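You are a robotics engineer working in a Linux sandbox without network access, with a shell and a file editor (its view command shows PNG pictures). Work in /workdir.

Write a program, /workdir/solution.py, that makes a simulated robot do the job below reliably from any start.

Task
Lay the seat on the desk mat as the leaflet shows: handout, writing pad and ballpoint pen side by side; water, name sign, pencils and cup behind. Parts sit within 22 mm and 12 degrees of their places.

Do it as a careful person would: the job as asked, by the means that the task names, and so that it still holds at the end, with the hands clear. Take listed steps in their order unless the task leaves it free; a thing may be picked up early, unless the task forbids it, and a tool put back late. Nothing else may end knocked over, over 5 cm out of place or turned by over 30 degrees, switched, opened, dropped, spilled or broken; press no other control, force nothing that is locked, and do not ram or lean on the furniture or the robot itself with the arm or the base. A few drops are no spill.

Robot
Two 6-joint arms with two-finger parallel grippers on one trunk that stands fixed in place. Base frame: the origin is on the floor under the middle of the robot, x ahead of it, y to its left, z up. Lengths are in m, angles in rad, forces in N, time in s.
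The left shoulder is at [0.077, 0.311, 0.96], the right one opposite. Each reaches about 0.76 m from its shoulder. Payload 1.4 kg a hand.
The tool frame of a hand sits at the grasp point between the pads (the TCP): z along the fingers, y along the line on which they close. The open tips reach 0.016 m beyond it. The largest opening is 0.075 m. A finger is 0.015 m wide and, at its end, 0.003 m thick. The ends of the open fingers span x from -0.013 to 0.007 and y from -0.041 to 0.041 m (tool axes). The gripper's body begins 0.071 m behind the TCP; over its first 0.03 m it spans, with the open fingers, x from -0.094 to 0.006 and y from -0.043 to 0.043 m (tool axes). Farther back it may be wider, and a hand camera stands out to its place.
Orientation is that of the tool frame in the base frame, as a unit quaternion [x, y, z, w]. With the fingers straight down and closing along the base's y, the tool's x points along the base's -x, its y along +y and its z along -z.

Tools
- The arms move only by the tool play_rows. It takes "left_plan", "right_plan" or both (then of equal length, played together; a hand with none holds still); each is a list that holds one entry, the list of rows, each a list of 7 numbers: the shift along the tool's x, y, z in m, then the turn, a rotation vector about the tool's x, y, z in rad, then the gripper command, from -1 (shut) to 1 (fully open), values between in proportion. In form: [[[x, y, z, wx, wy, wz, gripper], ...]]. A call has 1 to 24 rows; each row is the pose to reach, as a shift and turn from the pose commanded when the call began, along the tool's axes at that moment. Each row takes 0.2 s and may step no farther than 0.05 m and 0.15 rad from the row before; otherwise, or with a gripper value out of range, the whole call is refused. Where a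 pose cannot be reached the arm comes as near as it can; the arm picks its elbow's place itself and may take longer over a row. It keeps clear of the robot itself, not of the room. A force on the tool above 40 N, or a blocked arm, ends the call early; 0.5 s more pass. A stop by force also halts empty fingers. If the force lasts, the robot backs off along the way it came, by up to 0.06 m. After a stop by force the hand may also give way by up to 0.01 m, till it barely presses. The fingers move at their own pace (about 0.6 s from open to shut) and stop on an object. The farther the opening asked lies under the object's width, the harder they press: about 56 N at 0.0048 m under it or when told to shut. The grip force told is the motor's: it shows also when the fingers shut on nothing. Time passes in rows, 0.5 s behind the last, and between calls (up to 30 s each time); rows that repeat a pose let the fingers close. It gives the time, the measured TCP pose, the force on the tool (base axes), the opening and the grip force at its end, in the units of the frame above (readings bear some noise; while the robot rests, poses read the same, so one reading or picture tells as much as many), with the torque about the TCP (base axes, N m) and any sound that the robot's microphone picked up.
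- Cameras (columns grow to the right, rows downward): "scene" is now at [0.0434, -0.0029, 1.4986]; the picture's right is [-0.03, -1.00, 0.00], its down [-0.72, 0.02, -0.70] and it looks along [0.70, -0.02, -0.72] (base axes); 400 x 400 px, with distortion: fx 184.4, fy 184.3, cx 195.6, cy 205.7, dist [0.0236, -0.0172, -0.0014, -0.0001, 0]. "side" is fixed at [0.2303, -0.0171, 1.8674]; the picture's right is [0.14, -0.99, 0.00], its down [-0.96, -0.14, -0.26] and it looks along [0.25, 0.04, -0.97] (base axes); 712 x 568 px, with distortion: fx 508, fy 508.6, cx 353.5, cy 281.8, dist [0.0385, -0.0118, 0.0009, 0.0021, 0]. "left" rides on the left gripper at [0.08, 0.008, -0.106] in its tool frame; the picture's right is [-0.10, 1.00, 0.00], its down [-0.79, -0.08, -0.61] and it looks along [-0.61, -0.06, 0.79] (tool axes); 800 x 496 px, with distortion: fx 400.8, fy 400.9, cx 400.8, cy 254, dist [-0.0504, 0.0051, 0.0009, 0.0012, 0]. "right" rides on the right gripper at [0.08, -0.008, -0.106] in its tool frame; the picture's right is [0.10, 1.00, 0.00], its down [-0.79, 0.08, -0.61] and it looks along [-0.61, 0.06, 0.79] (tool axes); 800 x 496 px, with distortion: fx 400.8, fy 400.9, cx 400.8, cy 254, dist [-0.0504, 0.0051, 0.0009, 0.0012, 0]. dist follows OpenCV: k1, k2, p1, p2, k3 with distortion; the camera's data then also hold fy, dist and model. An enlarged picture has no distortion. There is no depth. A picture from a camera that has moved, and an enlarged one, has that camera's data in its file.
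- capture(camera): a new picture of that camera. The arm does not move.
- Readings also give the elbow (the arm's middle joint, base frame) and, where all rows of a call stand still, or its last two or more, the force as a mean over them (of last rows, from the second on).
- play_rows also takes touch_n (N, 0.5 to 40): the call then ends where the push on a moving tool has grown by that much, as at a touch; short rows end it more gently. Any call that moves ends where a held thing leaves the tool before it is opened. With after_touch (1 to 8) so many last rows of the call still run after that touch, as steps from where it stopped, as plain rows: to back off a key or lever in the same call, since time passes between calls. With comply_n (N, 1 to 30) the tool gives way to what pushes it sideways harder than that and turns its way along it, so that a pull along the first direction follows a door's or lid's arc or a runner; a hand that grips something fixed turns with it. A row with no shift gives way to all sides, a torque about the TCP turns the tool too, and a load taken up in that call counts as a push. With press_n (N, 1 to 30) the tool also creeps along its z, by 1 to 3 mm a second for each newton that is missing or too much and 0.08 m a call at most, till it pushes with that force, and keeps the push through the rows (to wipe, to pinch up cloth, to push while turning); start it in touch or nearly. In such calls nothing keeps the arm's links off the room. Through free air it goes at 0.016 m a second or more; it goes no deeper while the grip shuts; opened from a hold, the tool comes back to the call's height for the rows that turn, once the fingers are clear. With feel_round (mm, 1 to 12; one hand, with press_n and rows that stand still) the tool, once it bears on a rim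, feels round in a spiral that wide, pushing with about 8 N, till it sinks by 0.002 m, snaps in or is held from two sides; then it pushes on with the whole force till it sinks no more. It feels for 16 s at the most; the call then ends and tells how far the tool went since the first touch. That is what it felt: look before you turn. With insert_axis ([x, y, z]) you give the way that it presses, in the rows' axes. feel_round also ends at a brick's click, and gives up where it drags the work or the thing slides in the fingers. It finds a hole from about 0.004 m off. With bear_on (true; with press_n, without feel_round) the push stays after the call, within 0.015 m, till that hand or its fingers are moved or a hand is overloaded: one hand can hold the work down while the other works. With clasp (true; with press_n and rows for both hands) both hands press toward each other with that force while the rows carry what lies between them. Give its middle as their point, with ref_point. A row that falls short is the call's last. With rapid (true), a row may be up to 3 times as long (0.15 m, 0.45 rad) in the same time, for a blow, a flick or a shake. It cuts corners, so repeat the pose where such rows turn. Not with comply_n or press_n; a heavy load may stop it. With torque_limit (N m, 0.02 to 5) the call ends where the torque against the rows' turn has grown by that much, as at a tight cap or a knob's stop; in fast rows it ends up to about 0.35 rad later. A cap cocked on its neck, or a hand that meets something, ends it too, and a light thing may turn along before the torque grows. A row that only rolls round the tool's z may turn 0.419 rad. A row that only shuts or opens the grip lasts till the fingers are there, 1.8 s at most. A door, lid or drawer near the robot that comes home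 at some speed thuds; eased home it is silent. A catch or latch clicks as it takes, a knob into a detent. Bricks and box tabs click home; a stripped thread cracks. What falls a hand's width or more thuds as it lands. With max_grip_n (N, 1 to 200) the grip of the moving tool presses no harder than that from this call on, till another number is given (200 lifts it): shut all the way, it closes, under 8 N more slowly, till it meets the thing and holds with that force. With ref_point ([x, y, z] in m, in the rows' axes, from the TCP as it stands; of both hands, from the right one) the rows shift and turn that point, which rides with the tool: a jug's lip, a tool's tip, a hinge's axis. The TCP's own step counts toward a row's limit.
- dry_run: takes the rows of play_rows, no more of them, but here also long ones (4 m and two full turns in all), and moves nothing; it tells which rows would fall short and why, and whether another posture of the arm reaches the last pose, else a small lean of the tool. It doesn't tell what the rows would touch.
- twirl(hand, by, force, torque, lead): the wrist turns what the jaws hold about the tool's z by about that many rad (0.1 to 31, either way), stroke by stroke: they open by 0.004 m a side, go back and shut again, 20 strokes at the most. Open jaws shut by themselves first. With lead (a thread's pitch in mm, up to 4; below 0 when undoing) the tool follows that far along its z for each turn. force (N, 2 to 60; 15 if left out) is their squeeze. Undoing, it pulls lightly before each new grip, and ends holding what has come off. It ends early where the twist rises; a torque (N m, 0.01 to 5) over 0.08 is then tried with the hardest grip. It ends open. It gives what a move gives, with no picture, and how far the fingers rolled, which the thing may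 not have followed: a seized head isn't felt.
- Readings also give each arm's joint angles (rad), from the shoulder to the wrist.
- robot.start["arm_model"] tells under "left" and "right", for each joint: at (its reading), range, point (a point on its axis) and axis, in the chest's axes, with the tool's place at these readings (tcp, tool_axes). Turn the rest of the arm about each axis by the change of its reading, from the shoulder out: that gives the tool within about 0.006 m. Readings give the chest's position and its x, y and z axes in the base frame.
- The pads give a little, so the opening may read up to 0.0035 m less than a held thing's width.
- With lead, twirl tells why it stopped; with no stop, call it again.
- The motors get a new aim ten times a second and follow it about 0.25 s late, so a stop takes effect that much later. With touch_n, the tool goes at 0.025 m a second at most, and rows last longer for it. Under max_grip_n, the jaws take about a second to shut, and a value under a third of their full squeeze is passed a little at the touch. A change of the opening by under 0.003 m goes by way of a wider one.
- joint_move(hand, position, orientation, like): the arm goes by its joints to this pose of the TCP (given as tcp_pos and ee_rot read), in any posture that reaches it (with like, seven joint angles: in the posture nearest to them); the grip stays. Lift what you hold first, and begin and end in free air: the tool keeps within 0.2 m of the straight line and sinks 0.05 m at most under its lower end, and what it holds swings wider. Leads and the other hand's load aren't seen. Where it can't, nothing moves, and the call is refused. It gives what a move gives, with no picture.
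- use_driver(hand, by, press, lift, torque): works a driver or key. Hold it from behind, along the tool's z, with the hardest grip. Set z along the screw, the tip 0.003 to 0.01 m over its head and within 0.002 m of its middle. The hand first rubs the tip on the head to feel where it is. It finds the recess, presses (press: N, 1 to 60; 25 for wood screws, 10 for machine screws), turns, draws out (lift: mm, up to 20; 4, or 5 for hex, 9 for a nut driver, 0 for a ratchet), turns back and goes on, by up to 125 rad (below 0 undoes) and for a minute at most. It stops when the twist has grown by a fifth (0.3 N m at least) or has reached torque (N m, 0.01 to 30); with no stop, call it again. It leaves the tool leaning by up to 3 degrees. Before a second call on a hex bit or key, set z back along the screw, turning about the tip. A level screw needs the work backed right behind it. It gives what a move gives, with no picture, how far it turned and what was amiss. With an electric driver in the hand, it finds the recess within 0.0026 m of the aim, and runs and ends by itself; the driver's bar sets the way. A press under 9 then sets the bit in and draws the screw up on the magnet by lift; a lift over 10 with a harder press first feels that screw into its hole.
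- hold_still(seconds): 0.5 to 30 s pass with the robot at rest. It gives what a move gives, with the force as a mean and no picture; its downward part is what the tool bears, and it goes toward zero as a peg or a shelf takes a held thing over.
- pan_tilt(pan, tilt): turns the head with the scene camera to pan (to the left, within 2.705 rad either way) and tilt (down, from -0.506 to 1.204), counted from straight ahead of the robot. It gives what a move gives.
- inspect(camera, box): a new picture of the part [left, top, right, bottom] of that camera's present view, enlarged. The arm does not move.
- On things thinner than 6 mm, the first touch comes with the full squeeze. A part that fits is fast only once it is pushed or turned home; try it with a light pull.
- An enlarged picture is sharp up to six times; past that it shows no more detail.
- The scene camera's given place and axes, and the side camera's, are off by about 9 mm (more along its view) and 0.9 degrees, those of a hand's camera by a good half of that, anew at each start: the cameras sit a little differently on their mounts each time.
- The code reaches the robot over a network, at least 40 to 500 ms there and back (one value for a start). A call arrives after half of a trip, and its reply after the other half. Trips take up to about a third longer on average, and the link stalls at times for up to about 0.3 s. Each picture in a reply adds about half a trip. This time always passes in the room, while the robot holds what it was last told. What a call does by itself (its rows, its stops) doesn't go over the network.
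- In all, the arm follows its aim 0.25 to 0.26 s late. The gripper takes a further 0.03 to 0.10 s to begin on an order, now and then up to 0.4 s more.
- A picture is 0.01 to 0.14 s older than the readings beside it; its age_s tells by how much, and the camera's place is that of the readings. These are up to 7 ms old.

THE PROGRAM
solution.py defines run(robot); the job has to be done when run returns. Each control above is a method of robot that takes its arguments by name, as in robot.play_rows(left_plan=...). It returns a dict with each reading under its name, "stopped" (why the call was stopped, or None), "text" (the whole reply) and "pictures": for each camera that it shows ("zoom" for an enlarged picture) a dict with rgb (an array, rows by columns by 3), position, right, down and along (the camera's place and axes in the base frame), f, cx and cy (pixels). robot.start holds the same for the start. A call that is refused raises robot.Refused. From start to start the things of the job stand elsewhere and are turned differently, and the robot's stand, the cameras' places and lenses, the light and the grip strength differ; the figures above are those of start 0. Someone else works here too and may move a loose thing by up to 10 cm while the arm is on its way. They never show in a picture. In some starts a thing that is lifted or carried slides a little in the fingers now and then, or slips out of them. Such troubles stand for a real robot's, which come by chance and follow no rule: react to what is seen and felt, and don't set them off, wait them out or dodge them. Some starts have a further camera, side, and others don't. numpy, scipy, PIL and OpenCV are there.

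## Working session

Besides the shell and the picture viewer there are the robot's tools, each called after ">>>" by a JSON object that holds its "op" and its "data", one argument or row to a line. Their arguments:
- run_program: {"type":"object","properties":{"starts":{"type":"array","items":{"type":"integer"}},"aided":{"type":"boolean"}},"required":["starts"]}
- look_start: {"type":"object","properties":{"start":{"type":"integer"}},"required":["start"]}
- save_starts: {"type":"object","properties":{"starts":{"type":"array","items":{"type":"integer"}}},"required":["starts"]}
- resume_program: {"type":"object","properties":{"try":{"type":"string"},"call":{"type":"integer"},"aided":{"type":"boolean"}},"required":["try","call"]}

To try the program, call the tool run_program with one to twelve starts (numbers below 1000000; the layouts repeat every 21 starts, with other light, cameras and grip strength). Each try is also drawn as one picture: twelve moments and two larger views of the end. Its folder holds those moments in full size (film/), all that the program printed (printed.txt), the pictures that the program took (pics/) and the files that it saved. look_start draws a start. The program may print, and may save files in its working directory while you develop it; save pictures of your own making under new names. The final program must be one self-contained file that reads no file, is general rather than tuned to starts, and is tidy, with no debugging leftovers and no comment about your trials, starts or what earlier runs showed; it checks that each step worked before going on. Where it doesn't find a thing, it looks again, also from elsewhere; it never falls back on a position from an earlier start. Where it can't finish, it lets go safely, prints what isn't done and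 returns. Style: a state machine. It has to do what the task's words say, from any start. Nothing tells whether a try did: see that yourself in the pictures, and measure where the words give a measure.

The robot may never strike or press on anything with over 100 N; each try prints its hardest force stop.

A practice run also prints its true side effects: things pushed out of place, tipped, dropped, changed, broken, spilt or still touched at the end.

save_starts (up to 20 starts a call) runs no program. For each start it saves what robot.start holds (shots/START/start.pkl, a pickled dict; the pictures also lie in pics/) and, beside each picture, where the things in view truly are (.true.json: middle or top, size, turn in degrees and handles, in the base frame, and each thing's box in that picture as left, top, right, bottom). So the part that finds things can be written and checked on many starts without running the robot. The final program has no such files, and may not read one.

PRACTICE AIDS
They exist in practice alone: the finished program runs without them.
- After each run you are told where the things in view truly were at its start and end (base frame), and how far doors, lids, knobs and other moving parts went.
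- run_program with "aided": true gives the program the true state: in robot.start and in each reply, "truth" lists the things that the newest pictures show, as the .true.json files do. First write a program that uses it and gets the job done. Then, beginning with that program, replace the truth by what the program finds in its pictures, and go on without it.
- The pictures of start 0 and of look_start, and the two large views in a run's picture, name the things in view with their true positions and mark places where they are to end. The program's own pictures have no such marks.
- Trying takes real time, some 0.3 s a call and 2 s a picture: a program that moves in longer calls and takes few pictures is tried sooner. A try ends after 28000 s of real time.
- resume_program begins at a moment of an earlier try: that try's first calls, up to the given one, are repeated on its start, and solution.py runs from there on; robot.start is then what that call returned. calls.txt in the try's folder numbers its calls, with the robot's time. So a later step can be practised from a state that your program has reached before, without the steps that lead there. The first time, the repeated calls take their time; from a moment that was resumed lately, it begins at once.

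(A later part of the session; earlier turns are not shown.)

```bash
cd /workdir && cat src/40_arm.py src/50_eyes.py
```

```text
# ---------------------------------------------------------------- the arms

class Setback(Exception):
    """A step did not work; the job goes on with a fresh look."""


SHOULDER, UPPER_ARM, FOREARM, WRIST, HAND, ELBOW_BEND = 0.02, 0.264, 0.2522, 0.0739, (0.044, 0, 0.1664), 0.2401
JOINT_LOW = np.array([-2.0, -1.2, ELBOW_BEND + 0.27, -1.536, 0.035, -2.059])
JOINT_HIGH = np.array([1.7, 2.059, 2.85, 1.536, 3.107, 2.059])
JOINT_LEVERS = np.array([0.5, 0.45, 0.4, 0.3, 0.3, 0.3])
REST = np.array([-1.25, -0.1, 1.75, 1.2, np.pi / 2, 0])
WORK_POSTURE = np.array([0, 0.7, 1.4, 0.5, np.pi / 2, 0])
WIDEST = 75 * MM
ROW_SHIFT, ROW_TURN, ROWS_PER_CALL = 0.045, 0.135, 24


def link_poses(side, q):
    """Shoulder, elbow, wrist and tool in the frame of the arm's foot."""
    q = np.moveaxis(q, -1, 0)
    shoulder = turn("z", -side * q[0]) @ pose((SHOULDER, 0, 0)) @ turn("y", q[1])
    elbow = shoulder @ pose(UPPER_ARM * UP) @ turn("y", q[2] - ELBOW_BEND)
    wrist = elbow @ pose(FOREARM * UP) @ turn("y", q[3] + ELBOW_BEND)
    tool = wrist @ pose(WRIST * UP) @ turn("x", side * (np.pi / 2 - q[4])) @ turn("z", -side * q[5]) @ pose(HAND)
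    return shoulder, elbow, wrist, tool


def joint_angles(side, tool):
    """The inverse of link_poses, elbow up; a pose out of reach gives a straight elbow."""
    centre = carry(tool, -np.array(HAND))
    heading = np.arctan2(centre[..., 1], centre[..., 0])
    R = turn("z", -heading) @ tool
    pitch = np.arctan2(R[..., 0, 2], R[..., 2, 2]) % (2 * np.pi)
    out = norm(centre[..., :2]) - SHOULDER - WRIST * np.sin(pitch)
    up = centre[..., 2] - WRIST * np.cos(pitch)
    elbow = np.arccos(np.clip((out ** 2 + up ** 2 - UPPER_ARM ** 2 - FOREARM ** 2) / (2 * UPPER_ARM * FOREARM), -1, 1))
    lean = np.arctan2(out, up) - np.arctan2(FOREARM * np.sin(elbow), UPPER_ARM + FOREARM * np.cos(elbow))
    return np.stack([-side * heading, lean, elbow + ELBOW_BEND, pitch - lean - elbow - ELBOW_BEND,
                     np.pi / 2 + side * np.arcsin(np.clip(R[..., 1, 2], -1, 1)),
                     -side * np.arctan2(R[..., 1, 0], R[..., 1, 1])], -1)


def weight_levers(side, q):
    """How far the hand sinks for each joint's turn, which is what makes that joint sag."""
    height = carry(link_poses(side, q[..., None, :] + 1e-4 * np.eye(7, 6))[3], (-0.044, 0, -0.1))[..., 2]
    return (height[..., 6:] - height[..., :6]) / 1e-4


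def joint_room(q):
    return np.minimum(q - JOINT_LOW, JOINT_HIGH - q).min(-1)


def fingers(gap, *sections):
    """Both fingers between sections (z, x of the slanted edge, thickness at the straight edge)."""
    corners = np.array([corner for z, x, thick in sections
                        for corner in ((6.5, 0, z), (6.5, thick, z), (x, 0, z), (x, 2.7, z))]) * MM
    return [Solid((corners + [0, gap / 2, 0]) * [1, side, 1], "black") for side in (-1, 1)]


FINGER_SECTIONS = [(16, -4.8, 2.7), (-8, -24.4, 7), (-38, -65, 22), (-54, -94, 24)]
HAND_BODY = [box((-94, 6), (-43, 43), (-75, -54)), box((-74, -14), (-30, 30), (-195, -75)),
             box((-14, 70), (-12, 12), (-114, -98)), box((65, 95), (-20, 20), (-122, -92))]
FINGER_BALLS = np.array([(4.5, 1.4, 14, 2.3), (-3, 1.4, 14, 2.3), (3, 2, 6, 3.5), (-9, 2, 6, 3.5), (2, 3, -5, 5),
                         (-17, 2, -5, 5), (0, 5, -18, 8), (-31, 3, -19, 7), (-3, 9, -33, 12), (-25, 6, -33, 10),
                         (-50, 4, -35, 9), (-5, 11, -48, 14), (-35, 8, -48, 12), (-78, 0, -49, 10)]) * MM
PALM_BALLS = np.array([(x, y, -66, 15) for x in (-82, -57, -31, -6) for y in (-31, 0, 31)]
                      + [(-44, 0, z, 33) for z in (-100, -133, -166)]
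                      + [(x, 0, -106, 12) for x in (5, 30, 55)] + [(80, y, -107, 19) for y in (-8, 8)]) * MM
WRIST_BALLS = np.array([(0, -18, 0, 42), (0, 18, 0, 42), (-15, 0, 40, 42), (-52, 0, 74, 36), (10, 0, 74, 36)]) * MM
LINK_BALLS = np.array([(0, 0, z, 48) for z in (60, 125, 190, 255)]) * MM


def hand_balls(gap):
    """Rows of x, y, z and radius that fill the hand, in the tool frame."""
    return np.vstack([(FINGER_BALLS + [0, gap / 2, 0, 0]) * [1, side, 1, 1] for side in (-1, 1)] + [PALM_BALLS])


def hand_solids(gap):
    return [solid for k in range(3) for solid in fingers(gap, *FINGER_SECTIONS[k:k + 2])] + HAND_BODY


class Arm:
    """One arm. Joint angles are those it reads; poses are true ones in the world."""

    def __init__(self, robot, name):
        self.robot, self.name = robot, name
        self.side = 1 if name == "left" else -1
        self.foot_on_robot = self.foot = pose((0.06, 0.3 * self.side, 0.96))
        self.offset, self.sag = np.zeros(6), np.zeros(6)
        self.opening = WIDEST
        self.read(robot.start)
        self.mount = inv(self.tool) @ stated_camera(robot.start["pictures"][name])
        self.table_colour = TABLE_GREY

    def read(self, reply):
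        self.q = np.delete(reply[f"{self.name}_joint angles"], 2)
        self.gap = reply[f"{self.name}_finger_gap"]
        self.force = np.array(reply[f"{self.name}_contact_force"])

    def misreading(self, q):
        return self.offset + self.sag * weight_levers(self.side, q)

    def tool_at(self, q):
        return self.foot @ link_poses(self.side, q + self.misreading(q))[3]

    @property
    def tool(self):
        return self.tool_at(self.q)

    def solve_roughly(self, tools):
        return joint_angles(self.side, inv(self.foot) @ tools) - self.misreading(WORK_POSTURE)

    def solve(self, tools):
        return joint_angles(self.side, inv(self.foot) @ tools) - self.misreading(self.solve_roughly(tools))

    def balls(self, q, in_hand):
        """Centres and radii of balls that fill the arm at these joint angles, with those given in the tool frame."""
        groups = (LINK_BALLS[1:], LINK_BALLS[:-1], WRIST_BALLS, in_hand)
        frames = link_poses(self.side, q + self.misreading(WORK_POSTURE))
        centres = [carry(self.foot @ frame, group[:, :3]) for frame, group in zip(frames, groups)]
        return np.concatenate(centres, -2), np.concatenate([group[:, 3] for group in groups])

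    def solids(self):
        """The hand, then the wrist and the two links, as they stand."""
        shoulder, elbow, wrist, tool = (self.foot @ T for T in link_poses(self.side, self.q + self.misreading(self.q)))
        link = box((-40, 40), (-40, 40), (-35, 290))
        return ([solid.at(tool, MM) for solid in hand_solids(self.gap)]
                + [box((-80, 35), (-45, 45), (-35, 105)).at(wrist), link.at(elbow), link.at(shoulder)])

    def play(self, path, openings=None, **options):
        """Run through joint angles, one row each. Rows count from the pose that is read, which takes out the sag."""
        for first in range(0, len(path), ROWS_PER_CALL):
            tools = link_poses(self.side, np.vstack([self.q, path[first:first + ROWS_PER_CALL]]))[3]
            jaws = np.clip(2 * (self.opening if openings is None else openings) / WIDEST - 1, -1, 1)
            rows = np.insert(to_twist(inv(tools[0]) @ tools[1:]), 6, jaws, axis=1)
            try:
                reply = self.robot.play_rows(**{f"{self.name}_plan": [rows.tolist()]}, **options)
            except self.robot.Refused as refusal:
                raise Setback(f"a move of the {self.name} arm was refused: {refusal}") from refusal
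            self.read(reply)
            if reply["stopped"]:
                raise Setback(f"the {self.name} arm was stopped: {reply['stopped']}")

    def follow(self, waypoints, pace=1.0, **options):
        """Move through joint angles at this share of the top speed, easing in and out."""
        corners = np.vstack([self.q, waypoints])
        fine = np.vstack([np.linspace(a, b, 40, endpoint=False) for a, b in zip(corners, corners[1:])] + [corners[-1]])
        tools = link_poses(self.side, fine)[3]
        shift, angle = apart(tools[:-1], tools[1:])
        rows = np.max([shift / ROW_SHIFT, angle / ROW_TURN, np.abs(np.diff(fine, axis=0)).max(1) / 0.2], 0) / pace
        count = int(rows.sum()) + 3
        speed = np.minimum(1, np.minimum(np.arange(count) + 1, count - np.arange(count)) / 3)
        marks = np.cumsum(speed) / speed.sum() * rows.sum()
        self.play(np.stack([np.interp(marks, np.r_[0, np.cumsum(rows)], joint) for joint in fine.T], 1), **options)

    def move(self, *tools, pace=0.4, **options):
        """Move the tool in straight lines through the poses."""
        corners = [self.tool, *tools]
        path = self.solve(np.vstack([between(a, b, np.arange(1, 7) / 6) for a, b in zip(corners, corners[1:])]))
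        if np.abs(np.diff(np.vstack([self.q, path]), axis=0)).max() > 0.7:
            raise Setback(f"the {self.name} arm cannot go straight there")
        self.follow(np.clip(path, JOINT_LOW - [0, 0, 0.1, 0, 0, 0], JOINT_HIGH), pace, **options)

    def settle(self, tool, within=0.8 * MM):
        """Work off the error that the joints' friction leaves."""
        for _ in range(3):
            shift, angle = apart(self.tool, tool)
            if shift < within and angle < 12 * within:
                break
            self.play([self.solve(tool)])

    def rest(self):
        self.read(self.robot.hold_still(seconds=0.5))

    def open(self, opening, rows=3):
        self.opening = min(opening, WIDEST)
        self.play([self.q] * rows, np.linspace(self.gap, self.opening, rows + 1)[1:])

    def shut(self, force):
        self.opening = 0.0
        for _ in range(5):
            before = self.gap
            self.play([self.q] * 2, max_grip_n=force)
            if abs(self.gap - before) < MM:
                break
# ---------------------------------------------------------------- the cameras

WORK_AREA = np.array([(-0.21, -0.68, 0.0), (0.25, 0.44, 0.14)])
TILE = 66


def fingertip_shape():
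    shape = Shape(fingers(WIDEST, *FINGER_SECTIONS[:2]), spacing=0.8 * MM, creases=False)
    outer = shape.edge[:, 2] > (FINGER_SECTIONS[1][0] + 0.5) * MM
    for name in ("edge", "tangent", "face_a", "face_b", "sharp", "edge_colour"):
        setattr(shape, name, getattr(shape, name)[outer])
    return shape


def whitener(information, shift, angle):
    """The matrix that turns a fit's pose error into standard deviations, which are at least those given."""
    spread = np.linalg.inv(information + np.eye(6)) + np.diag(np.repeat([shift, angle], 3) ** 2)
    return np.linalg.cholesky(np.linalg.inv(spread)).T


class Eyes:
    """Takes pictures and gives them as views of the world."""

    def __init__(self, robot, arms):
        self.robot, self.arms = robot, arms
        self.stand = self.overview = self.table_colour = None

    def capture(self, camera):
        return self.robot.capture(camera=camera)["pictures"][camera]

    def enlarge(self, camera, corner, size):
        frame = [int(value) for value in (*corner, *(corner + size))]
        return self.robot.inspect(camera=camera, box=frame)["pictures"]["zoom"]

    def find_mat(self, pan, tilt):
        """Turn the head, and fix the world frame and the scene camera on the mat."""
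        self.robot.pan_tilt(pan=pan, tilt=tilt)
        self.robot.hold_still(seconds=0.5)
        picture = self.capture("scene")
        view = View(picture, stated_camera(picture))
        mat = pose((0.5, 0, 0.75))
        for step, counts in ((0.02, (10, 15, 2, 2)), (0.005, (5, 5, 4, 3))):
            shifts = grid(*[np.arange(-count, count + 1) for count in counts]) * step * [1, 1, 2, 5]
            mat = likeliest_mat(view, mat @ pose(shifts[:, :3]) @ turn("z", shifts[:, 3]), 0.8 * step)
        camera = inv(mat) @ view.camera
        self.table_colour = table_colour(picture, camera)
        self.overview = View(picture, camera, self.table_colour)
        close = self.scene_view(mat_border(30 * MM))
        locate_camera(close, [], 3 * DEG)
        fit = locate_camera(close, [], 0)
        self.overview.camera = close.camera
        mat = view.camera @ inv(close.camera)
        self.stand = inv(pose(mat[:3, 3]) @ turn("z", yaw_of(mat)))
        for arm in self.arms:
            arm.foot = self.stand @ arm.foot_on_robot
        return fit.edges > 0.6 and fit.seen > 0.7

    def scene_view(self, points=None):
        """An enlarged view from the head that holds the points, or the whole work area."""
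        if points is None:
            points = grid(*[np.linspace(low, high, count) for low, high, count in zip(*WORK_AREA, (9, 20, 2))])
        pixels = np.clip(self.overview.project(points), 0, self.overview.size - 1)
        low, high = pixels.min(0), pixels.max(0)
        origin = (low + high - ((high - low) // TILE + 1) * TILE) / 2
        corners = np.clip(origin + np.unique((pixels - origin) // TILE, axis=0) * TILE, 0, self.overview.size - TILE - 2)
        picture = stitch([self.enlarge("scene", corner, TILE + 2) for corner in corners])
        return View(picture, self.overview.camera, self.table_colour, [s for arm in self.arms for s in arm.solids()])

    def hand_view(self, arm, about=None):
        """The view of a hand's camera, enlarged twice about a point if one is given."""
        arm.read(self.robot.hold_still(seconds=0.5))
        blockers = arm.solids()[:6] + [s for other in self.arms if other is not arm for s in other.solids()]
        if about is None:
            picture = self.capture(arm.name)
        else:
            lens = View(self.robot.start["pictures"][arm.name], arm.tool @ arm.mount)
            picture = self.enlarge(arm.name, np.clip(lens.project(about) - lens.size / 4, 0, lens.size / 2), lens.size / 2)
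        return View(picture, arm.tool @ arm.mount, arm.table_colour, blockers)


class Calibration:
    """How an arm and its camera truly stand, from pictures of its fingertips and of the mat."""

    SPREAD = np.repeat([0.015, 0.006, 0.035, 0.035, 0.02, 0.02, 0.01, 0.01], 3)

    def __init__(self, arm):
        self.arm, self.foot, self.mount = arm, arm.foot, arm.mount
        self.mount_weight, self.sightings = np.eye(6) / 0.006, []

    def sight_fingertips(self, picture):
        view = View(picture, self.mount, self.arm.table_colour)
        fit = fit_shape(fingertip_shape(), np.eye(4), [view], [], view.camera, [0.018] * 3 + [0] * 3, [0.006] * 6)
        if fit.edges > 0.8:
            self.mount = inv(fit.pose) @ view.camera
            self.mount_weight = whitener(fit.information + np.eye(6) / 0.008 ** 2, 1e-4, 1e-4)
            self.update()
        return fit.edges > 0.8

    def sight_mat(self, picture, others):
        arm, known = self.arm, len(self.sightings)
        view = View(picture, arm.tool @ arm.mount, arm.table_colour, arm.solids()[:6])
        locate_camera(view, others, (9 if known < 3 else 4) * DEG)
        fit = locate_camera(view, others, 0)
        if fit.edges > 0.85 and fit.seen > 0.3:
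            arm.table_colour = (known * arm.table_colour + table_colour(picture, view.camera)) / (known + 1)
            self.sightings.append((arm.q, view.camera, whitener(fit.information, 0.5 * MM, 0.001)))
            self.update()

    def misses(self, scaled):
        arm = self.arm
        foot, arm.offset, arm.sag, mount = (scaled * self.SPREAD).reshape(4, 6)
        arm.foot, arm.mount = self.foot @ from_twist(foot), self.mount @ from_twist(mount)
        return np.array([self.mount_weight @ mount] + [weight @ to_twist(inv(camera) @ arm.tool_at(q) @ arm.mount)
                                                       for q, camera, weight in self.sightings])

    def update(self):
        """Fit the arm's model to the sightings, and tell how many of them agree with it."""
        scaled = np.zeros(len(self.SPREAD))
        for loss in ("soft_l1", "cauchy"):
            scaled = least_squares(lambda x: np.r_[x, self.misses(x).ravel()], scaled, loss=loss, f_scale=2.5,
                                   max_nfev=12).x
        return np.sum(norm(self.misses(scaled)[1:]) < 7)
```

```bash
cd /workdir && cat src/60_things.py
```

```text
# ---------------------------------------------------------------- the things of the job

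UPRIGHT, LYING, FLAT = np.eye(4), turn("y", 90 * DEG), turn("x", 90 * DEG)
HALF_TURNS, ANY_TURN = np.array([0, np.pi]), np.arange(0, 360, 15) * DEG
MAT_TOP = 3


def at(x, y, z=MAT_TOP, yaw=0):
    return pose(np.array([x, y, z]) * MM) @ turn("z", yaw * DEG)


def grip(x, low, heading, tilt):
    """The tool, tilted from straight down toward the heading, with its tips at x and their lowest corner at low."""
    tool = turn("z", heading * DEG) @ turn("y", np.pi - tilt * DEG)
    tips = carry(tool, np.array([(6.5, 0, 16), (-4.8, 0, 16), (0, 0, 8)]) * MM)
    return pose((x * MM - tips[2, 0], -tips[2, 1], low * MM - tips[:2, 2].min())) @ tool


@dataclass(eq=False)
class Grips:
    """Ways to hold a thing: tool poses in its frame, their costs, the opening to come with and the width to meet."""
    tools: np.ndarray
    costs: np.ndarray
    opening: float
    width: tuple


def grips(choices, opening, width):
    tools, costs = zip(*choices)
    return Grips(np.array(tools), np.array(costs), opening * MM, np.array(width) * MM)


@dataclass(eq=False)
class Berth:
    """A slot, hole or rest on a host, and the play (a twist) that a thing has in it."""
    host: "Thing"
    local: np.ndarray
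    play: tuple
    depth: float

    @property
    def pose(self):
        return self.host.pose @ self.local


@dataclass(eq=False)
class Thing:
    name: str
    shape: Shape
    place: np.ndarray = None        # where it belongs on the mat ...
    seats: tuple = ()               # ... or the berths that it belongs in
    stock: tuple = ()
    grips: tuple = ()
    squeeze: float = 25.0
    attitudes: tuple = (UPRIGHT,)
    spins: np.ndarray = (0.0,)      # turns about its own z that leave it the same
    yaws: np.ndarray = tuple(ANY_TURN)
    pose: np.ndarray = None
    berth: Berth = None
    attempts: int = 0
    set_down: bool = False

    @property
    def middle(self):
        return carry(self.pose, self.shape.middle)

    @property
    def is_sheet(self):
        return self.shape in (HANDOUT, PAD)

    @property
    def final_pose(self):
        return self.seats[0].host.place @ self.seats[0].local if self.seats else self.place

    def misplacement(self):
        """How far the thing is from its place on the mat, and by how much it is turned."""
        shift = norm((self.middle - carry(self.place, self.shape.middle))[:2])
        if len(self.spins) > 2 or self.attitudes[0] is LYING:
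            return shift, np.arccos(np.clip(self.pose[:3, 2] @ self.place[:3, 2], -1, 1))
        return shift, apart(self.pose, self.place @ turn("z", np.array(self.spins)))[1].min()

    def solids(self, T=None):
        T = self.pose if T is None else T
        return [] if T is None else [solid.at(T) for solid in self.shape.solids]

    def standing(self, attitude):
        """The attitude, with the thing's middle over the origin and its underside at height zero."""
        middle = carry(attitude, self.shape.middle) * (attitude is not UPRIGHT)
        return pose((-middle[0], -middle[1], -carry(attitude, self.shape.corners)[:, 2].min())) @ attitude


def things_of_the_job():
    """The two supports, and the parts in the leaflet's order."""
    tilts, fine = range(-20, 61, 5), np.arange(0, 360, 5) * DEG
    board = Thing("serving board", BOARD, yaws=np.arange(-30, 31, 5) * DEG)
    sorter = Thing("paper sorter", SORTER, yaws=board.yaws)

    def sheet(name, shape, y):
        half = shape.middle[2] / MM
        slot = Berth(sorter, at(0, SORTER_SLOTS[name], 82) @ inv(FLAT) @ pose(-shape.middle),
                     (0.03, 0, 0.005, 0.08, 0, 0), 0.04)
        edge = [(at(x, -68, half) @ FLAT @ turn("y", np.pi - tilt * DEG), abs(x) / 60 + abs(tilt) / 60)
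                for x in range(-80, 21, 20) for tilt in range(-20, 51, 10)]
        return Thing(name, shape, at(-40, y), stock=(slot,), grips=(grips(edge, 26, (0.4, 8)),), squeeze=35.0)

    def rod(stations, low, leans, cost):
        return [(inv(LYING) @ grip(z, low, heading, tilt), cost(z, heading, tilt))
                for z in stations for heading, tilt in leans]

    both_ways = list(itertools.product((0, 180), range(-20, 56, 5)))
    pen = Thing("pen", PEN, at(-40, -175, MAT_TOP + 5.8) @ LYING @ pose(-PEN.middle), attitudes=(LYING,), yaws=fine,
                stock=(Berth(board, at(80, 41, 19.5) @ LYING @ pose(-PEN.middle), (0, 0.005, 0.012, 0.05, 0, 0), 0.01),),
                grips=(grips(rod((45, 55, 65, 75), -4.5, both_ways, lambda z, _, tilt: abs(z - 68) / 40 + abs(tilt) / 60),
                             26, (7, 13)),), squeeze=15.0)
    foot = Thing("sign foot", FOOT, at(120, 55, yaw=90), spins=HALF_TURNS, yaws=ANY_TURN[:12],
                 grips=(grips([(grip(x, 5, 0, tilt), abs(x) / 60 + abs(tilt) / 100)
                               for x in range(-45, 46, 15) for tilt in tilts], 54, (31, 38)),))
    plate = Thing("name plate", PLATE, spins=HALF_TURNS, attitudes=(FLAT,), squeeze=35.0,
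                  seats=(Berth(foot, at(0, 0, 8), (0.03, 0.002, 0, 0.15, 0, 0), 0.014),),
                  stock=(Berth(sorter, at(0, SORTER_SLOTS["plate"], 8), (0.03, 0.004, 0, 0.12, 0, 0), 0.04),),
                  grips=(grips([(grip(x, 54, 0, tilt), abs(x) / 80 + abs(tilt) / 100)
                                for x in range(-66, 67, 22) for tilt in range(-30, 61, 10)], 26, (0.4, 5)),))
    bottle = Thing("bottle", BOTTLE, at(120, 177), spins=ANY_TURN, attitudes=(UPRIGHT, LYING), squeeze=30.0,
                   grips=(grips([(grip(0, 118, 0, tilt), abs(tilt - 30) / 100) for tilt in range(0, 91, 10)], 56, (26, 33)),
                          grips([(at(0, 0, z) @ turn("y", np.pi - tilt * DEG), 0.3)
                                 for z in (62, 86) for tilt in range(50, 141, 5)], 72, (44, 53))))
    block = Thing("pencil block", BLOCK, at(120, -70, yaw=90), spins=HALF_TURNS, yaws=ANY_TURN[:12],
                  grips=tuple(grips([(grip(0, low, heading, tilt), abs(tilt) / 100 + (low - 10) / 15 + heading / 300)
                                     for low in (10, 18) for tilt in tilts], width + 19, (width - 5, width + 2))
                              for heading, width in ((0, 30), (90, 56))))
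    lean = (0, 0, 0, 0.14, 0.14, 0)
    stand = tuple(Berth(sorter, at(x, y, 8), lean, 0.04) for x, y in SORTER_HOLES)
    holes = tuple(Berth(block, at(x, 0, 4), lean, 0.03) for x in (-14, 14))
    shaft = grips([(at(0, 0, z) @ turn("y", np.pi - tilt * DEG) @ at(0, 0, -7), abs(z - 80) / 60 + abs(tilt - 55) / 60)
                   for z in (65, 80, 95, 110) for tilt in range(20, 81, 5)], 22, (3.5, 9))
    fallen = grips(rod((75, 95, 115), -2.5, both_ways, lambda z, _, tilt: 1 + abs(z - 80) / 60), 22, (3.5, 9))
    pencils = [Thing(name, PENCIL, seats=holes, stock=stand, grips=(shaft, fallen), spins=ANY_TURN, attitudes=(LYING,),
                     yaws=fine) for name in ("first pencil", "second pencil")]
    holder = Thing("cup holder", HOLDER, at(117, -150, yaw=-90), squeeze=15.0,
                   grips=(grips([(grip(0, 21, heading, tilt), abs(tilt) / 100) for heading in range(0, 360, 15)
                                 for tilt in tilts if abs(heading % 180 - 90) > 40], 75, (60, 68)),))
    cup = Thing("cup", CUP, seats=(Berth(holder, at(0, 0, 3), (0.005, 0.005, 0.005, 0, 0, 0), 0.033),),
                spins=ANY_TURN, squeeze=7.0, attitudes=(UPRIGHT, turn("y", 82 * DEG)),
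                grips=(grips([(grip(0, 61, 0, tilt), abs(tilt - 20) / 100) for tilt in range(0, 76, 5)], 75, (58, 71)),))
    return [board, sorter], [sheet("handout", HANDOUT, 112), sheet("pad", PAD, -62), pen, foot, plate, bottle, block,
                             *pencils, holder, cup]


class World:
    """Where everything is, as last seen."""

    FOUND = 0.55

    def __init__(self):
        self.supports, self.parts = things_of_the_job()
        self.things = self.supports + self.parts
        self.bare_spots = np.zeros((0, 3))

    def solids(self, *without):
        """The bulk of all other things; one that has not been seen may still be in its stock."""
        solids = []
        for thing in (thing for thing in self.things if thing not in without):
            presumed = [berth.pose for berth in thing.stock if berth.host.pose is not None and len(thing.stock) == 1]
            solids += [solid for T in (presumed if thing.pose is None else [thing.pose]) for solid in thing.solids(T)]
        return solids

    def floors(self, without=None):
        """The flat solids that things may stand on."""
        flat = [thing for thing in self.things if thing.shape.radius > 0.1 and thing.berth is None]
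        return MAT.solids + [solid for thing in flat if thing is not without for solid in thing.solids()[:1]]

    def heights(self, points, without=None):
        height = np.zeros(points.shape[:-1])
        for floor in self.floors(without):
            inside = floor.distance(points * [1, 1, 0] + floor.corners.mean(0) * UP) < 0
            height[inside] = np.maximum(height[inside], floor.high[2])
        return height

    def rested(self, thing, T):
        """The pose in which the thing comes to rest from T: in the nearest attitude, and tilted if it is on an edge."""
        attitude = min(thing.attitudes, key=lambda R: abs(R[2, 2] - T[2, 2]))
        axis = int(abs(attitude[2, 0]) > 0.5) * 2
        level = turn("z", yaw_of(T, axis) - yaw_of(attitude, axis)) @ thing.standing(attitude)
        centre = (carry(T, thing.shape.middle) - carry(level, thing.shape.middle)) * [1, 1, 0]
        if thing in self.supports:
            return pose(centre) @ level
        if thing.is_sheet:
            return pose(centre + MAT_TOP * MM * UP) @ level
        under = carry(level, thing.shape.edge)
        under = under[under[:, 2] < MM]
        slopes = grid(*[np.linspace(-0.2, 0.2, 41)] * 2)
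        needed = (self.heights(under + centre) - slopes @ under[:, :2].T).max(1)
        best = np.argmin(needed + 0.003 * norm(slopes))
        return from_twist([*centre[:2], needed[best], slopes[best, 1], -slopes[best, 0], 0]) @ level

    def fit(self, thing, views, T, berth):
        """Fit the thing near T, either in a berth or resting freely."""
        shape, others = thing.shape, self.solids(thing)
        others += [solid for part in self.parts if part.pose is None for slot in part.stock if slot.host is thing
                   for solid in part.solids(T @ slot.local)]
        if berth:
            play = np.array(berth.play)
            return fit_shape(shape, T, views, others, T, play, play + np.repeat([0.3 * MM, 0.003], 3))
        is_round, reach = len(thing.spins) > 2 and T[2, 2] > 0.7, 0.008 + 0.08 * shape.radius
        search = np.array([reach, reach, 0, 0, 0, 0 if is_round else min(1.5 * reach / shape.radius, 0.5)])
        sigma = np.array([0.01, 0.01, 0.1 * MM, 0.3 * MM / shape.radius, 0.3 * MM / shape.radius, search[5] + 1e-4])
        for scale in (1, 0.3):
            T = self.rested(thing, T)
            frame = pose(T[:3, 3] if T[2, 2] > 0.7 else carry(T, shape.middle))
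            fit = fit_shape(shape, T, views, others, frame, scale * search, sigma)
            T = fit.pose
        if T[2, 2] > 0.7 and shape.radius < 0.1 and fit.edges < 0.92:
            tipping = np.array([0.004, 0.004, 0, 0.15, min(0.15, 0.008 / shape.corners[:, 0].max()), 0])
            tipped = fit_shape(shape, T, views, others, T @ pose(1.6 * shape.middle * UP), tipping, sigma + tipping)
            if tipped.quality > fit.quality + 0.04:
                return tipped
        return fit

    def is_another(self, thing, T):
        """Whether what would be the thing at T is part of something else."""
        spots = carry(T, thing.shape.spot)[::3, None]
        return np.mean(clearance(spots, 0, self.solids(thing, *self.supports)) < 2 * MM) > 0.65

    def find(self, thing, view, area=WORK_AREA):
        """Look for the thing where it was, in its berths, and then all over the area."""
        def best_of(guesses):
            fits = [(self.fit(thing, [view], T, berth), berth) for T, berth in guesses]
            fits = [(fit, berth) for fit, berth in fits if not self.is_another(thing, fit.pose)]
            return max(fits, key=lambda pair: pair[0].quality * (1.15 if pair[1] else 1), default=(Fit(None), None))

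        def anywhere():
            alike = self.solids(thing, *[other for other in self.things if other.shape.key != thing.shape.key])
            alike += [skin.at(other.pose) for other in self.parts if other is not thing and other.pose is not None
                      for skin in other.shape.skins if skin.colour == "wine"]
            for attitude in thing.attitudes:
                yaws = np.array(thing.yaws[:1] if len(thing.spins) > 2 and attitude is UPRIGHT else thing.yaws)
                start = raised(thing.standing(attitude), 2 * MM)
                yield from ((T, None) for T in likely_poses(thing.shape, start, yaws, view, alike, area))

        taken = [other.berth for other in self.parts if other is not thing]
        berths = [(b.pose, b) for b in thing.seats + thing.stock if b.host.pose is not None and b not in taken]
        last = [] if thing.pose is None else [(thing.pose, thing.berth)]
        best, best_berth = Fit(None), None
        for guesses in (last, berths, anywhere()) if thing.berth else (last + berths, anywhere()):
            fit, berth = best_of(guesses)
            if fit.quality > best.quality + 0.05:
                best, best_berth = fit, berth
            if best.quality > 0.66:
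                break
        if best.quality > self.FOUND:
            thing.pose, thing.berth = best.pose, best_berth
            if thing.is_sheet and not best_berth:
                thing.pose = self.rested(thing, best.pose)
        return best

    def survey(self, view):
        """Bring all things up to date from the view, and return those that it does not show."""
        spots = grid(np.arange(-0.14, 0.04, 0.03), np.arange(-0.6, -0.24, 0.03), [0])
        colours = view.sample(view.project(spots[:, None] + grid(*[np.linspace(-0.035, 0.035, 8)] * 2, [0])))
        self.bare_spots = spots[np.ptp(colours, axis=1).max(1) < 0.45]
        hosts_first = sorted(self.things, key=lambda thing: (thing in self.parts, bool(thing.seats), -thing.shape.radius))
        unsure = [thing for thing in hosts_first if self.find(thing, view).quality < 0.75]
        return [thing for thing in unsure if self.find(thing, view).quality <= self.FOUND]
```

```bash
cd /workdir && cat src/70_planner.py
```

```text
# ---------------------------------------------------------------- planning

TABLE = box((-215, 700), (-1200, 440), (-60, 0))
# The arms keep out of the room behind the mat, where the leaflet leans, and beyond the table's end.
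KEEP_OUT = [Solid(np.array([(x, y, z) for y in (-130, 340) for x, z in ((208, 0), (290, 300), (600, 0), (600, 300))]) * MM),
            box((330, 700), (-1200, -130), (0, 130)), box((20, 600), (455, 900), (-300, 270))]
ROBOT_BODY = [box((-200, 145), (-400, 400), (700, 895)), box((-60, 70), (-55, 55), (895, 1600))]
FINGER_COUNT = 2 * len(FINGER_BALLS)
LAY_ANGLE, SHED_ANGLE = 25 * DEG, 42 * DEG
MOVE_COST, BLOCKER_COST = 4.0, 7.0


class Kind(Enum):
    HERE = auto()
    PLACE = auto()
    ASIDE = auto()
    AIR = auto()


@dataclass(eq=False)
class Stop:
    """A pose at which a thing may be taken or let go."""
    kind: Kind
    pose: np.ndarray
    cost: float = 0.0
    berth: Berth = None

    @property
    def lift(self):
        return 0.02 + (self.berth.depth if self.berth else 0.01)


@dataclass(eq=False)
class Move:
    """One arm takes a thing from start to end; hold is the tool's pose in the thing's frame."""
    thing: Thing
    arm: Arm
    grips: Grips
    hold: np.ndarray
    start: Stop
    end: Stop
    blockers: list

    @property
    def release(self):
        return min(self.grips.width[1] + 7 * MM, WIDEST)

    def is_gripped(self):
        return self.arm.opening == 0 and self.grips.width[0] < self.arm.gap < self.grips.width[1]

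    def room_needed(self):
        tools = [hovering(stop.pose @ self.hold, distance) for stop in (self.start, self.end) for distance in (0, 0.05)]
        return (self.thing.solids(self.end.pose) + self.thing.solids(self.thing.final_pose)
                + [solid.at(tool) for tool in tools for solid in hand_solids(WIDEST)])


def hovering(tools, distance=0.05):
    return pose(distance * unit(0.6 * UP - tools[..., :3, 2])) @ tools


def tipped_up(sheet_pose, angle):
    """A flat sheet's pose once its right edge is lifted."""
    edge = pose((0, HANDOUT.corners[:, 1].max(), 0))
    return sheet_pose @ edge @ turn("x", -angle) @ inv(edge)


def shedding(sheet_pose, tools):
    """The poses in which the open hand lowers a tipped-up sheet's edge on one finger and draws that finger out."""
    flat = tipped_up(sheet_pose, -LAY_ANGLE)
    steep = turn("x", LAY_ANGLE - SHED_ANGLE) @ inv(flat) @ tools
    tip = carry(steep, FINGER_BALLS[:2, :3] * [1, -1, 1] - [0, WIDEST / 2, 0])
    shift = np.stack([np.zeros(tip.shape[:-2]), HANDOUT.corners[:, 1].min() - tip[..., 1].max(-1),
                      6 * MM - tip[..., 2].min(-1)], -1)
    return [flat @ pose(shift + [0, under, 0]) @ steep for under in (10 * MM, -14 * MM)]


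def reach_cost(q):
    room = joint_room(q)
    return np.where(room > 0.03, 20 * np.maximum(0.33 - room, 0) ** 2 + 0.1 * norm(q[..., 4:] - REST[4:]), np.inf)


def closeness_cost(gap, wanted=0.014):
    return np.where(gap > 0.5 * MM, 2.5 * np.maximum(1 - gap / wanted, 0) ** 2, np.inf)


class Planner:
    """Chooses grips, stops and routes that the arms can reach without touching anything."""

    def __init__(self, world, arms, stand):
        self.world, self.arms, self.stand = world, arms, stand
        self.room = [TABLE, *MAT.solids, *KEEP_OUT, *(solid.at(stand) for solid in ROBOT_BODY)]
        self.random = np.random.default_rng(0)

    def obstacles(self, arm, *without):
        return self.room + self.world.solids(*without) + [s for a in self.arms if a is not arm for s in a.solids()]

    def pose_costs(self, arm, tools, opening, solids):
        """What it costs to have the tool at each pose; fingers may come as near to the floor as they like."""
        q = arm.solve_roughly(tools)
        cost = reach_cost(q)
        live = np.isfinite(cost)
        centres, radii = arm.balls(q[live], hand_balls(opening))
        is_finger = np.zeros(len(radii))
        is_finger[-FINGER_COUNT - len(PALM_BALLS):-len(PALM_BALLS)] = 1
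        floors = [solid for solid in solids if solid.high[2] < 0.0105]
        if live.any():
            gap = np.minimum(clearance(centres, radii, [solid for solid in solids if solid not in floors]),
                             clearance(centres, radii - 0.02 * is_finger, floors))
            cost[live] += closeness_cost(np.where(clearance(centres, radii, floors) > 0, gap, 0))
        return cost

    # ---- where a thing may go

    def places(self, thing):
        if thing.seats:
            taken = [other.berth for other in self.world.parts if other is not thing]
            return [Stop(Kind.PLACE, seat.pose, 0.0, seat) for seat in thing.seats
                    if seat not in taken and seat.host.pose is not None]
        if thing.shape is FOOT:
            return self.foot_places(thing)
        offsets = grid([0, -5, -9, -13], [0, -5, 5], [0] if len(thing.spins) > 2 or thing.is_sheet else [0, -4, 4])
        poses = [pose(thing.place[:3, 3]) @ at(x, y, 0, yaw) @ pose(rotation=thing.place[:3, :3]) for x, y, yaw in offsets]
        return [Stop(Kind.PLACE, tipped_up(T, LAY_ANGLE) if thing.is_sheet else T, norm(offset / [8, 8, 4]) ** 2)
                for T, offset in zip(poses, offsets)]

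    def foot_places(self, foot):
        """Where the plate can be put in. That may ask for a turned foot, which is pushed square afterwards."""
        plate = next(part for part in self.world.parts if part.seats and part.seats[0].host is foot)
        offsets = grid([0, -6, -12, 6, 11], [0, 7], np.arange(-12, 25, 3))
        stops = [Stop(Kind.PLACE, at(x - 55 * abs(np.sin(yaw * DEG)), y, 0) @ foot.place @ turn("z", yaw * DEG),
                      (x / 9) ** 2 + (y / 8) ** 2 + abs(yaw) / 6 + 2 * (abs(yaw) > 4)) for x, y, yaw in offsets]
        if plate.berth in plate.stock:
            way = [Stop(Kind.HERE, plate.pose), *self.meeting_points(plate),
                   *(Stop(Kind.PLACE, stop.pose @ plate.seats[0].local) for stop in stops)]
            search = WaySearch(self, plate, way, list(itertools.product(self.arms, plate.grips)), [])
            for index in range(1, len(way) - len(stops)):
                search.check(index)
            arrival = np.min([layer[0] for layer in search.layers()], 0)[-len(stops):]
            stops = [replace(stop, cost=stop.cost + min(cost, 60)) for stop, cost in zip(stops, arrival)]
        return stops

    def meeting_points(self, thing):
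        """Where the plate, which cannot be set down on its way, may pass from one hand to the other."""
        points = grid([0.36, 0.43], [-0.04, 0.04], [0], [70, 90, 110]) if thing.shape is PLATE else []
        return [Stop(Kind.AIR, pose(carry(self.stand, point[:3]) * [1, 1, 0] + 0.15 * UP) @ turn("z", point[3] * DEG))
                for point in points]

    def free_spots(self, thing, earlier, keep_clear):
        """Level spots on which the thing is out of the way, if it can be also of the parts to be laid before it."""
        if thing.is_sheet or thing.shape is PLATE:
            return []
        board = self.world.supports[0]
        points = [grid(np.arange(-0.135, 0.14, 0.027), np.arange(-0.18, 0.19, 0.03), [0]), self.world.bare_spots]
        if board.pose is not None:
            points.append(carry(board.pose, grid(np.arange(-0.12, 0.13, 0.02), [-0.03, -0.015, 0, 0.02], [0])))
        poses = []
        for attitude in thing.attitudes:
            if attitude is UPRIGHT or thing.pose[2, 2] < 0.5:
                yaws = np.zeros(1) if attitude is UPRIGHT and len(thing.spins) > 2 else ANY_TURN[:len(thing.yaws)]
                poses.append((pose(np.vstack(points))[:, None] @ turn("z", yaws) @ thing.standing(attitude)).reshape(-1, 4, 4))
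        poses = np.vstack(poses)
        poses = poses[self.random.permutation(len(poses))[:4000]]
        cloud = carry(poses, thing.shape.cloud)
        heights = self.world.heights(cloud + 7 * MM * unit(cloud - cloud.mean(1, keepdims=True)))
        gap = clearance(cloud, 0, [solid for solid in self.world.solids(thing) if solid.high[2] > 0.0105], 0.06)
        cost = closeness_cost(gap - 0.014, 0.046) + 0.3 * self.random.random(len(poses))
        cost += 12 * cloud[..., 2].max(1) * (heights[:, 0] > 0)
        for part in earlier:
            cost += 5 * np.clip(1.3 - clearance(cloud, 0, part.solids(part.final_pose), 0.04) / 0.03, 0, 1)
        usable = (np.ptp(heights, axis=1) < MM) & (clearance(cloud, 0, keep_clear) > 0.02) & np.isfinite(cost)
        usable &= norm((poses[:, :2, 3] - thing.final_pose[:2, 3])) > 0.045
        order = np.argsort(np.where(usable, cost, np.inf))[:usable.sum()]
        order = np.r_[order[:150], order[150::len(order) // 250 + 1]]
        return [Stop(Kind.ASIDE, raised(poses[k], heights[k, 0]), cost[k]) for k in order]

    def plan(self, thing, loose, earlier=(), keep_clear=(), held=None, arms=None):
        """The first move on the best way to the thing's place, or None. With keep_clear, that move sets it aside."""
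        here = Stop(Kind.HERE, thing.pose, berth=thing.berth)
        places = [] if keep_clear and thing.seats else self.places(thing)
        hands = [held] if held else list(itertools.product(arms or self.arms, thing.grips))
        if not keep_clear:
            cost, move = WaySearch(self, thing, [here, *places], hands, loose, in_hand=bool(held)).best()
            if move and cost - BLOCKER_COST * len(move.blockers) - min(stop.cost for stop in places) < 2.4 * MOVE_COST:
                return move
        stops = [here, *places, *self.meeting_points(thing), *self.free_spots(thing, earlier, keep_clear)]
        return WaySearch(self, thing, stops, hands, loose, bool(held), bool(keep_clear)).best()[1]

    def squaring_push(self, foot):
        """The arm, and the first and last pose in which both its open fingertips push the foot square into its place."""
        riders = [part for part in self.world.parts if part.berth and part.berth.host is foot]
        slant = abs(np.tan(yaw_of(foot.pose) - yaw_of(foot.place)))
        half = FOOT.corners[:, 1].max()
        choices = []
        for arm, short, heading, tilt in itertools.product(self.arms, (0, 4, 8), (0, -3, 3), range(36, 53, 2)):
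            tool = grip(-7, MAT_TOP + 5, heading, tilt)
            end = pose((foot.place[0, 3] - half - short * MM, foot.pose[1, 3], 0)) @ tool
            start = pose((foot.pose[0, 3] - half - 0.045 * slant - 8 * MM, foot.pose[1, 3], 0)) @ tool
            cost = self.pose_costs(arm, np.array([hovering(start), start]), WIDEST, self.obstacles(arm)).max()
            cost += self.pose_costs(arm, end[None], WIDEST, self.obstacles(arm, foot, *riders))[0]
            choices.append((cost + short / 4 + abs(heading) / 2, arm, start, end))
        cost, *push = min(choices, key=lambda choice: choice[0])
        if not np.isfinite(cost):
            raise Setback(f"no hand can push the {foot.name}")
        return push

    # ---- how an arm gets there

    def route(self, arm, goal, in_hand, solids):
        """Joint angles to pass through, the last being the goal."""
        def gaps(q):
            return clearance(*arm.balls(q, in_hand), solids)

        def free(q):
            from_ends = norm((q[:, None] - ends) * JOINT_LEVERS)
            return gaps(q) >= np.minimum(margin, (end_gaps - 2 * MM + 0.08 * from_ends).min(1))

        ends = np.array([arm.q, goal])
        end_gaps = gaps(ends)
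        above = arm.solve_roughly(raised(arm.tool_at(ends), np.array([[0.03], [0.07], [0.12], [0.18]]))).reshape(-1, 6)
        for margin, count in ((0.022, 60), (0.012, 160)):
            shares = np.clip(self.random.uniform(-0.3, 1.3, (count, 1)), 0, 1)
            noise = self.random.normal([0, -0.4, 0.1, 0, 0, 0], 0.3, (count, 6)) * self.random.uniform(0.2, 1.6, (count, 1))
            nodes = np.clip(np.vstack([above, REST, arm.q + shares * (goal - arm.q) + noise]), JOINT_LOW + 0.05, JOINT_HIGH - 0.05)
            nodes = np.vstack([ends, nodes[free(nodes)]])
            lengths = norm((nodes[:, None] - nodes) * JOINT_LEVERS) + 0.03
            checked = np.zeros(lengths.shape, bool)
            for _ in range(500):
                before, way = dijkstra(lengths, indices=0, return_predecessors=True)[1], [1]
                if before[1] < 0:
                    break
                while way[0]:
                    way.insert(0, before[way[0]])
                for a, b in zip(way, way[1:]):
                    if not checked[a, b] and not free(np.linspace(nodes[a], nodes[b], int(lengths[a, b] / 0.008))).all():
                        lengths[a, b] = lengths[b, a] = np.inf
                        break
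                    checked[a, b] = True
                else:
                    return nodes[way[1:]]
        raise Setback(f"no clear way for the {arm.name} arm")

    def viewpoints(self, arm, target, distances, lowest, off_centre):
        """Joint angles in free air from which the hand's camera looks at the target, and the camera's places."""
        count = 4000
        tools = (pose(target) @ turn("z", self.random.uniform(-2.2, 2.2, count))
                 @ turn("y", np.pi - self.random.uniform(0.1, 1.15, count))
                 @ pose(-np.outer(self.random.uniform(*distances, count), UP)) @ turn("z", self.random.uniform(-0.8, 0.8, count))
                 @ turn("y", np.arccos(arm.mount[2, 2]) - off_centre) @ pose(-arm.mount[:3, 3]))
        q = arm.solve_roughly(tools)
        q = q[(joint_room(q) > 0.12) & (q[:, 1] > -0.6)]
        centres, radii = arm.balls(q, hand_balls(WIDEST))
        q = q[(clearance(centres, radii, self.obstacles(arm), 0.05) > 0.04) & ((centres[..., 2] - radii).min(1) > lowest)]
        return q, carry(arm.tool_at(q), arm.mount[:3, 3])

    def watching_posts(self, arm, thing, mouth):
        """Two postures, as far round from each other as can be, from which the arm sees the thing go into a hole."""
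        q, eyes = self.viewpoints(arm, mouth, (0.2, 0.45), 0.03, 19 * DEG)
        points = mouth + grid([-0.008, 0.008], [-0.008, 0.008], [0.002, 0.04])
        solids = self.obstacles(arm, thing)
        hidden = np.mean([np.any([solid.hides(eyes, point) for solid in solids], 0) for point in points], 0)
        sight = eyes - mouth
        bearing = np.arctan2(sight[:, 1], -sight[:, 0])
        cost = 3 * hidden + norm(sight) + 2 * np.abs(unit(sight)[:, 2] - 0.6)
        return [q[np.argmin(cost + side * bearing)] for side in (-1, 1) if len(q)]


class WaySearch:
    """The cheapest chain of up to three moves from the first stop to a place.

    Each stop is at first judged by reach alone; it is checked for collisions once a best chain passes through it.
    """

    def __init__(self, planner, thing, stops, hands, loose, in_hand=False, aside=False):
        self.planner, self.thing, self.stops, self.hands, self.in_hand, self.aside = planner, thing, stops, hands, in_hand, aside
        self.loose = [other for other in loose if other is not thing]
        self.spins = turn("z", np.array(thing.spins))[:, None]
        self.columns = [(arm, grips, k) for arm, grips in hands for k in range(len(grips.costs))]
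        self.is_place = np.array([stop.kind is Kind.PLACE for stop in stops])
        self.checked = {}
        poses = np.array([stop.pose for stop in stops])
        self.table = np.hstack([self.reach(arm, grips, poses) for arm, grips in hands])
        if in_hand:
            self.table[0], self.checked[0] = 0, (np.zeros(1, int), np.zeros((1, len(self.loose)), bool))

    def level_jaws(self, poses, holds):
        """Round things are taken with the jaws about level."""
        slant = np.abs(np.tensordot(poses[..., 2, :3], holds[..., :3, 1], (-1, -1)))
        return slant < (0.22 if len(self.spins) > 2 else 2)

    def reach(self, arm, grips, poses):
        holds = self.spins @ grips.tools
        cost = np.full((len(poses), *holds.shape[:2]), np.inf)
        stop, spin, k = np.nonzero(self.level_jaws(poses, holds))
        cost[stop, spin, k] = reach_cost(arm.solve_roughly(poses[stop] @ holds[spin, k]))
        return cost.min(1)

    def stations(self, stop, grips, tools):
        """The poses and openings through which the hand goes at a stop."""
        lifted = raised(tools, stop.lift), grips.width[1]
        if stop.kind is Kind.PLACE and self.thing.is_sheet:
            return [lifted] + [(T, WIDEST) for T in (tools, *shedding(stop.pose, tools))]
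        opening = min(grips.width[1] + 7 * MM, WIDEST) if stop.kind is Kind.PLACE else grips.opening
        return [lifted] + [(hovering(tools, distance), opening) for distance in (0, 0.02, 0.05)]

    def judge(self, stop, arm, grips):
        """The cost of each spin and grip at the stop, and the loose things that would have to go first."""
        planner, holds = self.planner, self.spins @ grips.tools
        tools = stop.pose @ holds
        live = self.level_jaws(stop.pose, holds) & np.isfinite(reach_cost(arm.solve_roughly(tools)))
        live &= clearance(carry(holds, PALM_BALLS[:, :3]), PALM_BALLS[:, 3], self.thing.shape.solids) > 0
        costs, blocked = np.full(live.shape, np.inf), np.zeros((*live.shape, len(self.loose)), bool)
        if not live.any():
            return costs, blocked
        fixed = planner.obstacles(arm, self.thing, *self.loose)
        cost, gaps = 0, np.full((live.sum(), len(self.loose)), 0.03)
        for station, opening in self.stations(stop, grips, tools[live]):
            cost = np.maximum(cost, planner.pose_costs(arm, station, opening, fixed))
            centres, radii = arm.balls(arm.solve_roughly(station), hand_balls(opening))
            for gap, other in zip(gaps.T, self.loose):
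                np.minimum(gap, clearance(centres, radii, other.solids()), out=gap)
            if stop.kind is Kind.AIR:
                own_side = (arm.side * carry(inv(stop.pose), centres)[..., 0] - radii).min(1)
                cost = np.where(own_side > 2 * MM, cost, np.inf)
        if stop.kind is Kind.PLACE:
            flat = tipped_up(stop.pose, -LAY_ANGLE) if self.thing.is_sheet else stop.pose
            outline = carry(flat, self.thing.shape.edge)
            for other in planner.world.parts:
                if other in self.loose:
                    gap = gaps[:, self.loose.index(other)]
                    np.minimum(gap, clearance(outline, 4 * MM, other.solids()), out=gap)
                elif other is not self.thing and not stop.berth:
                    cost = cost + closeness_cost(clearance(outline, MM, other.solids()), 0.008)
        blocked[live] = gaps < 2 * MM
        costs[live] = cost + np.where(gaps < 2 * MM, BLOCKER_COST, closeness_cost(gaps)).sum(1)
        return costs, blocked

    def check(self, index):
        costs, blocked = (np.concatenate(parts, 1) for parts in zip(*(self.judge(self.stops[index], *hand) for hand in self.hands)))
        spins, columns = costs.argmin(0), np.arange(costs.shape[1])
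        self.table[index], self.checked[index] = costs[spins, columns], (spins, blocked[spins, columns])

    def layers(self):
        """For one, two and three moves: the cost of getting to each stop, the last grip, and where it was taken."""
        grip_costs = np.concatenate([grips.costs for _, grips in self.hands]) + MOVE_COST
        stop_costs = np.array([stop.cost for stop in self.stops])
        so_far, layers = np.where(np.arange(len(self.stops)) == 0, 0, np.inf), []
        for moves in range(1 if self.in_hand else 3):
            taking = so_far[:, None] + self.table
            leaving = taking.min(0) + grip_costs + self.table
            arrival = np.where(self.is_place & self.aside & (moves == 0), np.inf, leaving.min(1) + stop_costs)
            arrival[0] = np.inf
            layers.append((arrival, leaving.argmin(1), taking.argmin(0)))
            so_far = np.where(self.is_place, np.inf, arrival)
        return layers

    def best(self):
        """The cost of the best chain and its first move."""
        unfinished = np.where(self.is_place, 0, 100 if self.aside or self.in_hand else np.inf)
        while True:
            layers = self.layers()
            totals = np.array([layer[0] + unfinished for layer in layers])
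            if not np.isfinite(totals.min()):
                return np.inf, None
            last, index = np.unravel_index(totals.argmin(), totals.shape)
            way = [index]
            for _, columns, starts in layers[last::-1]:
                column = columns[way[0]]
                way.insert(0, starts[column])
            unchecked = [index for index in way if index not in self.checked]
            if not unchecked:
                return totals.min(), self.first_move(way[1], column)
            for index in unchecked:
                self.check(index)

    def first_move(self, index, column):
        arm, grips, k = self.columns[column]
        (taken, in_way), (left, on_spot) = ((self.spins[self.checked[i][0][column], 0], self.checked[i][1][column])
                                            for i in (0, index))
        end = replace(self.stops[index], pose=self.stops[index].pose @ left @ inv(taken))
        return Move(self.thing, arm, grips, taken @ grips.tools[k], self.stops[0], end,
                    list(itertools.compress(self.loose, in_way | on_spot)))
```

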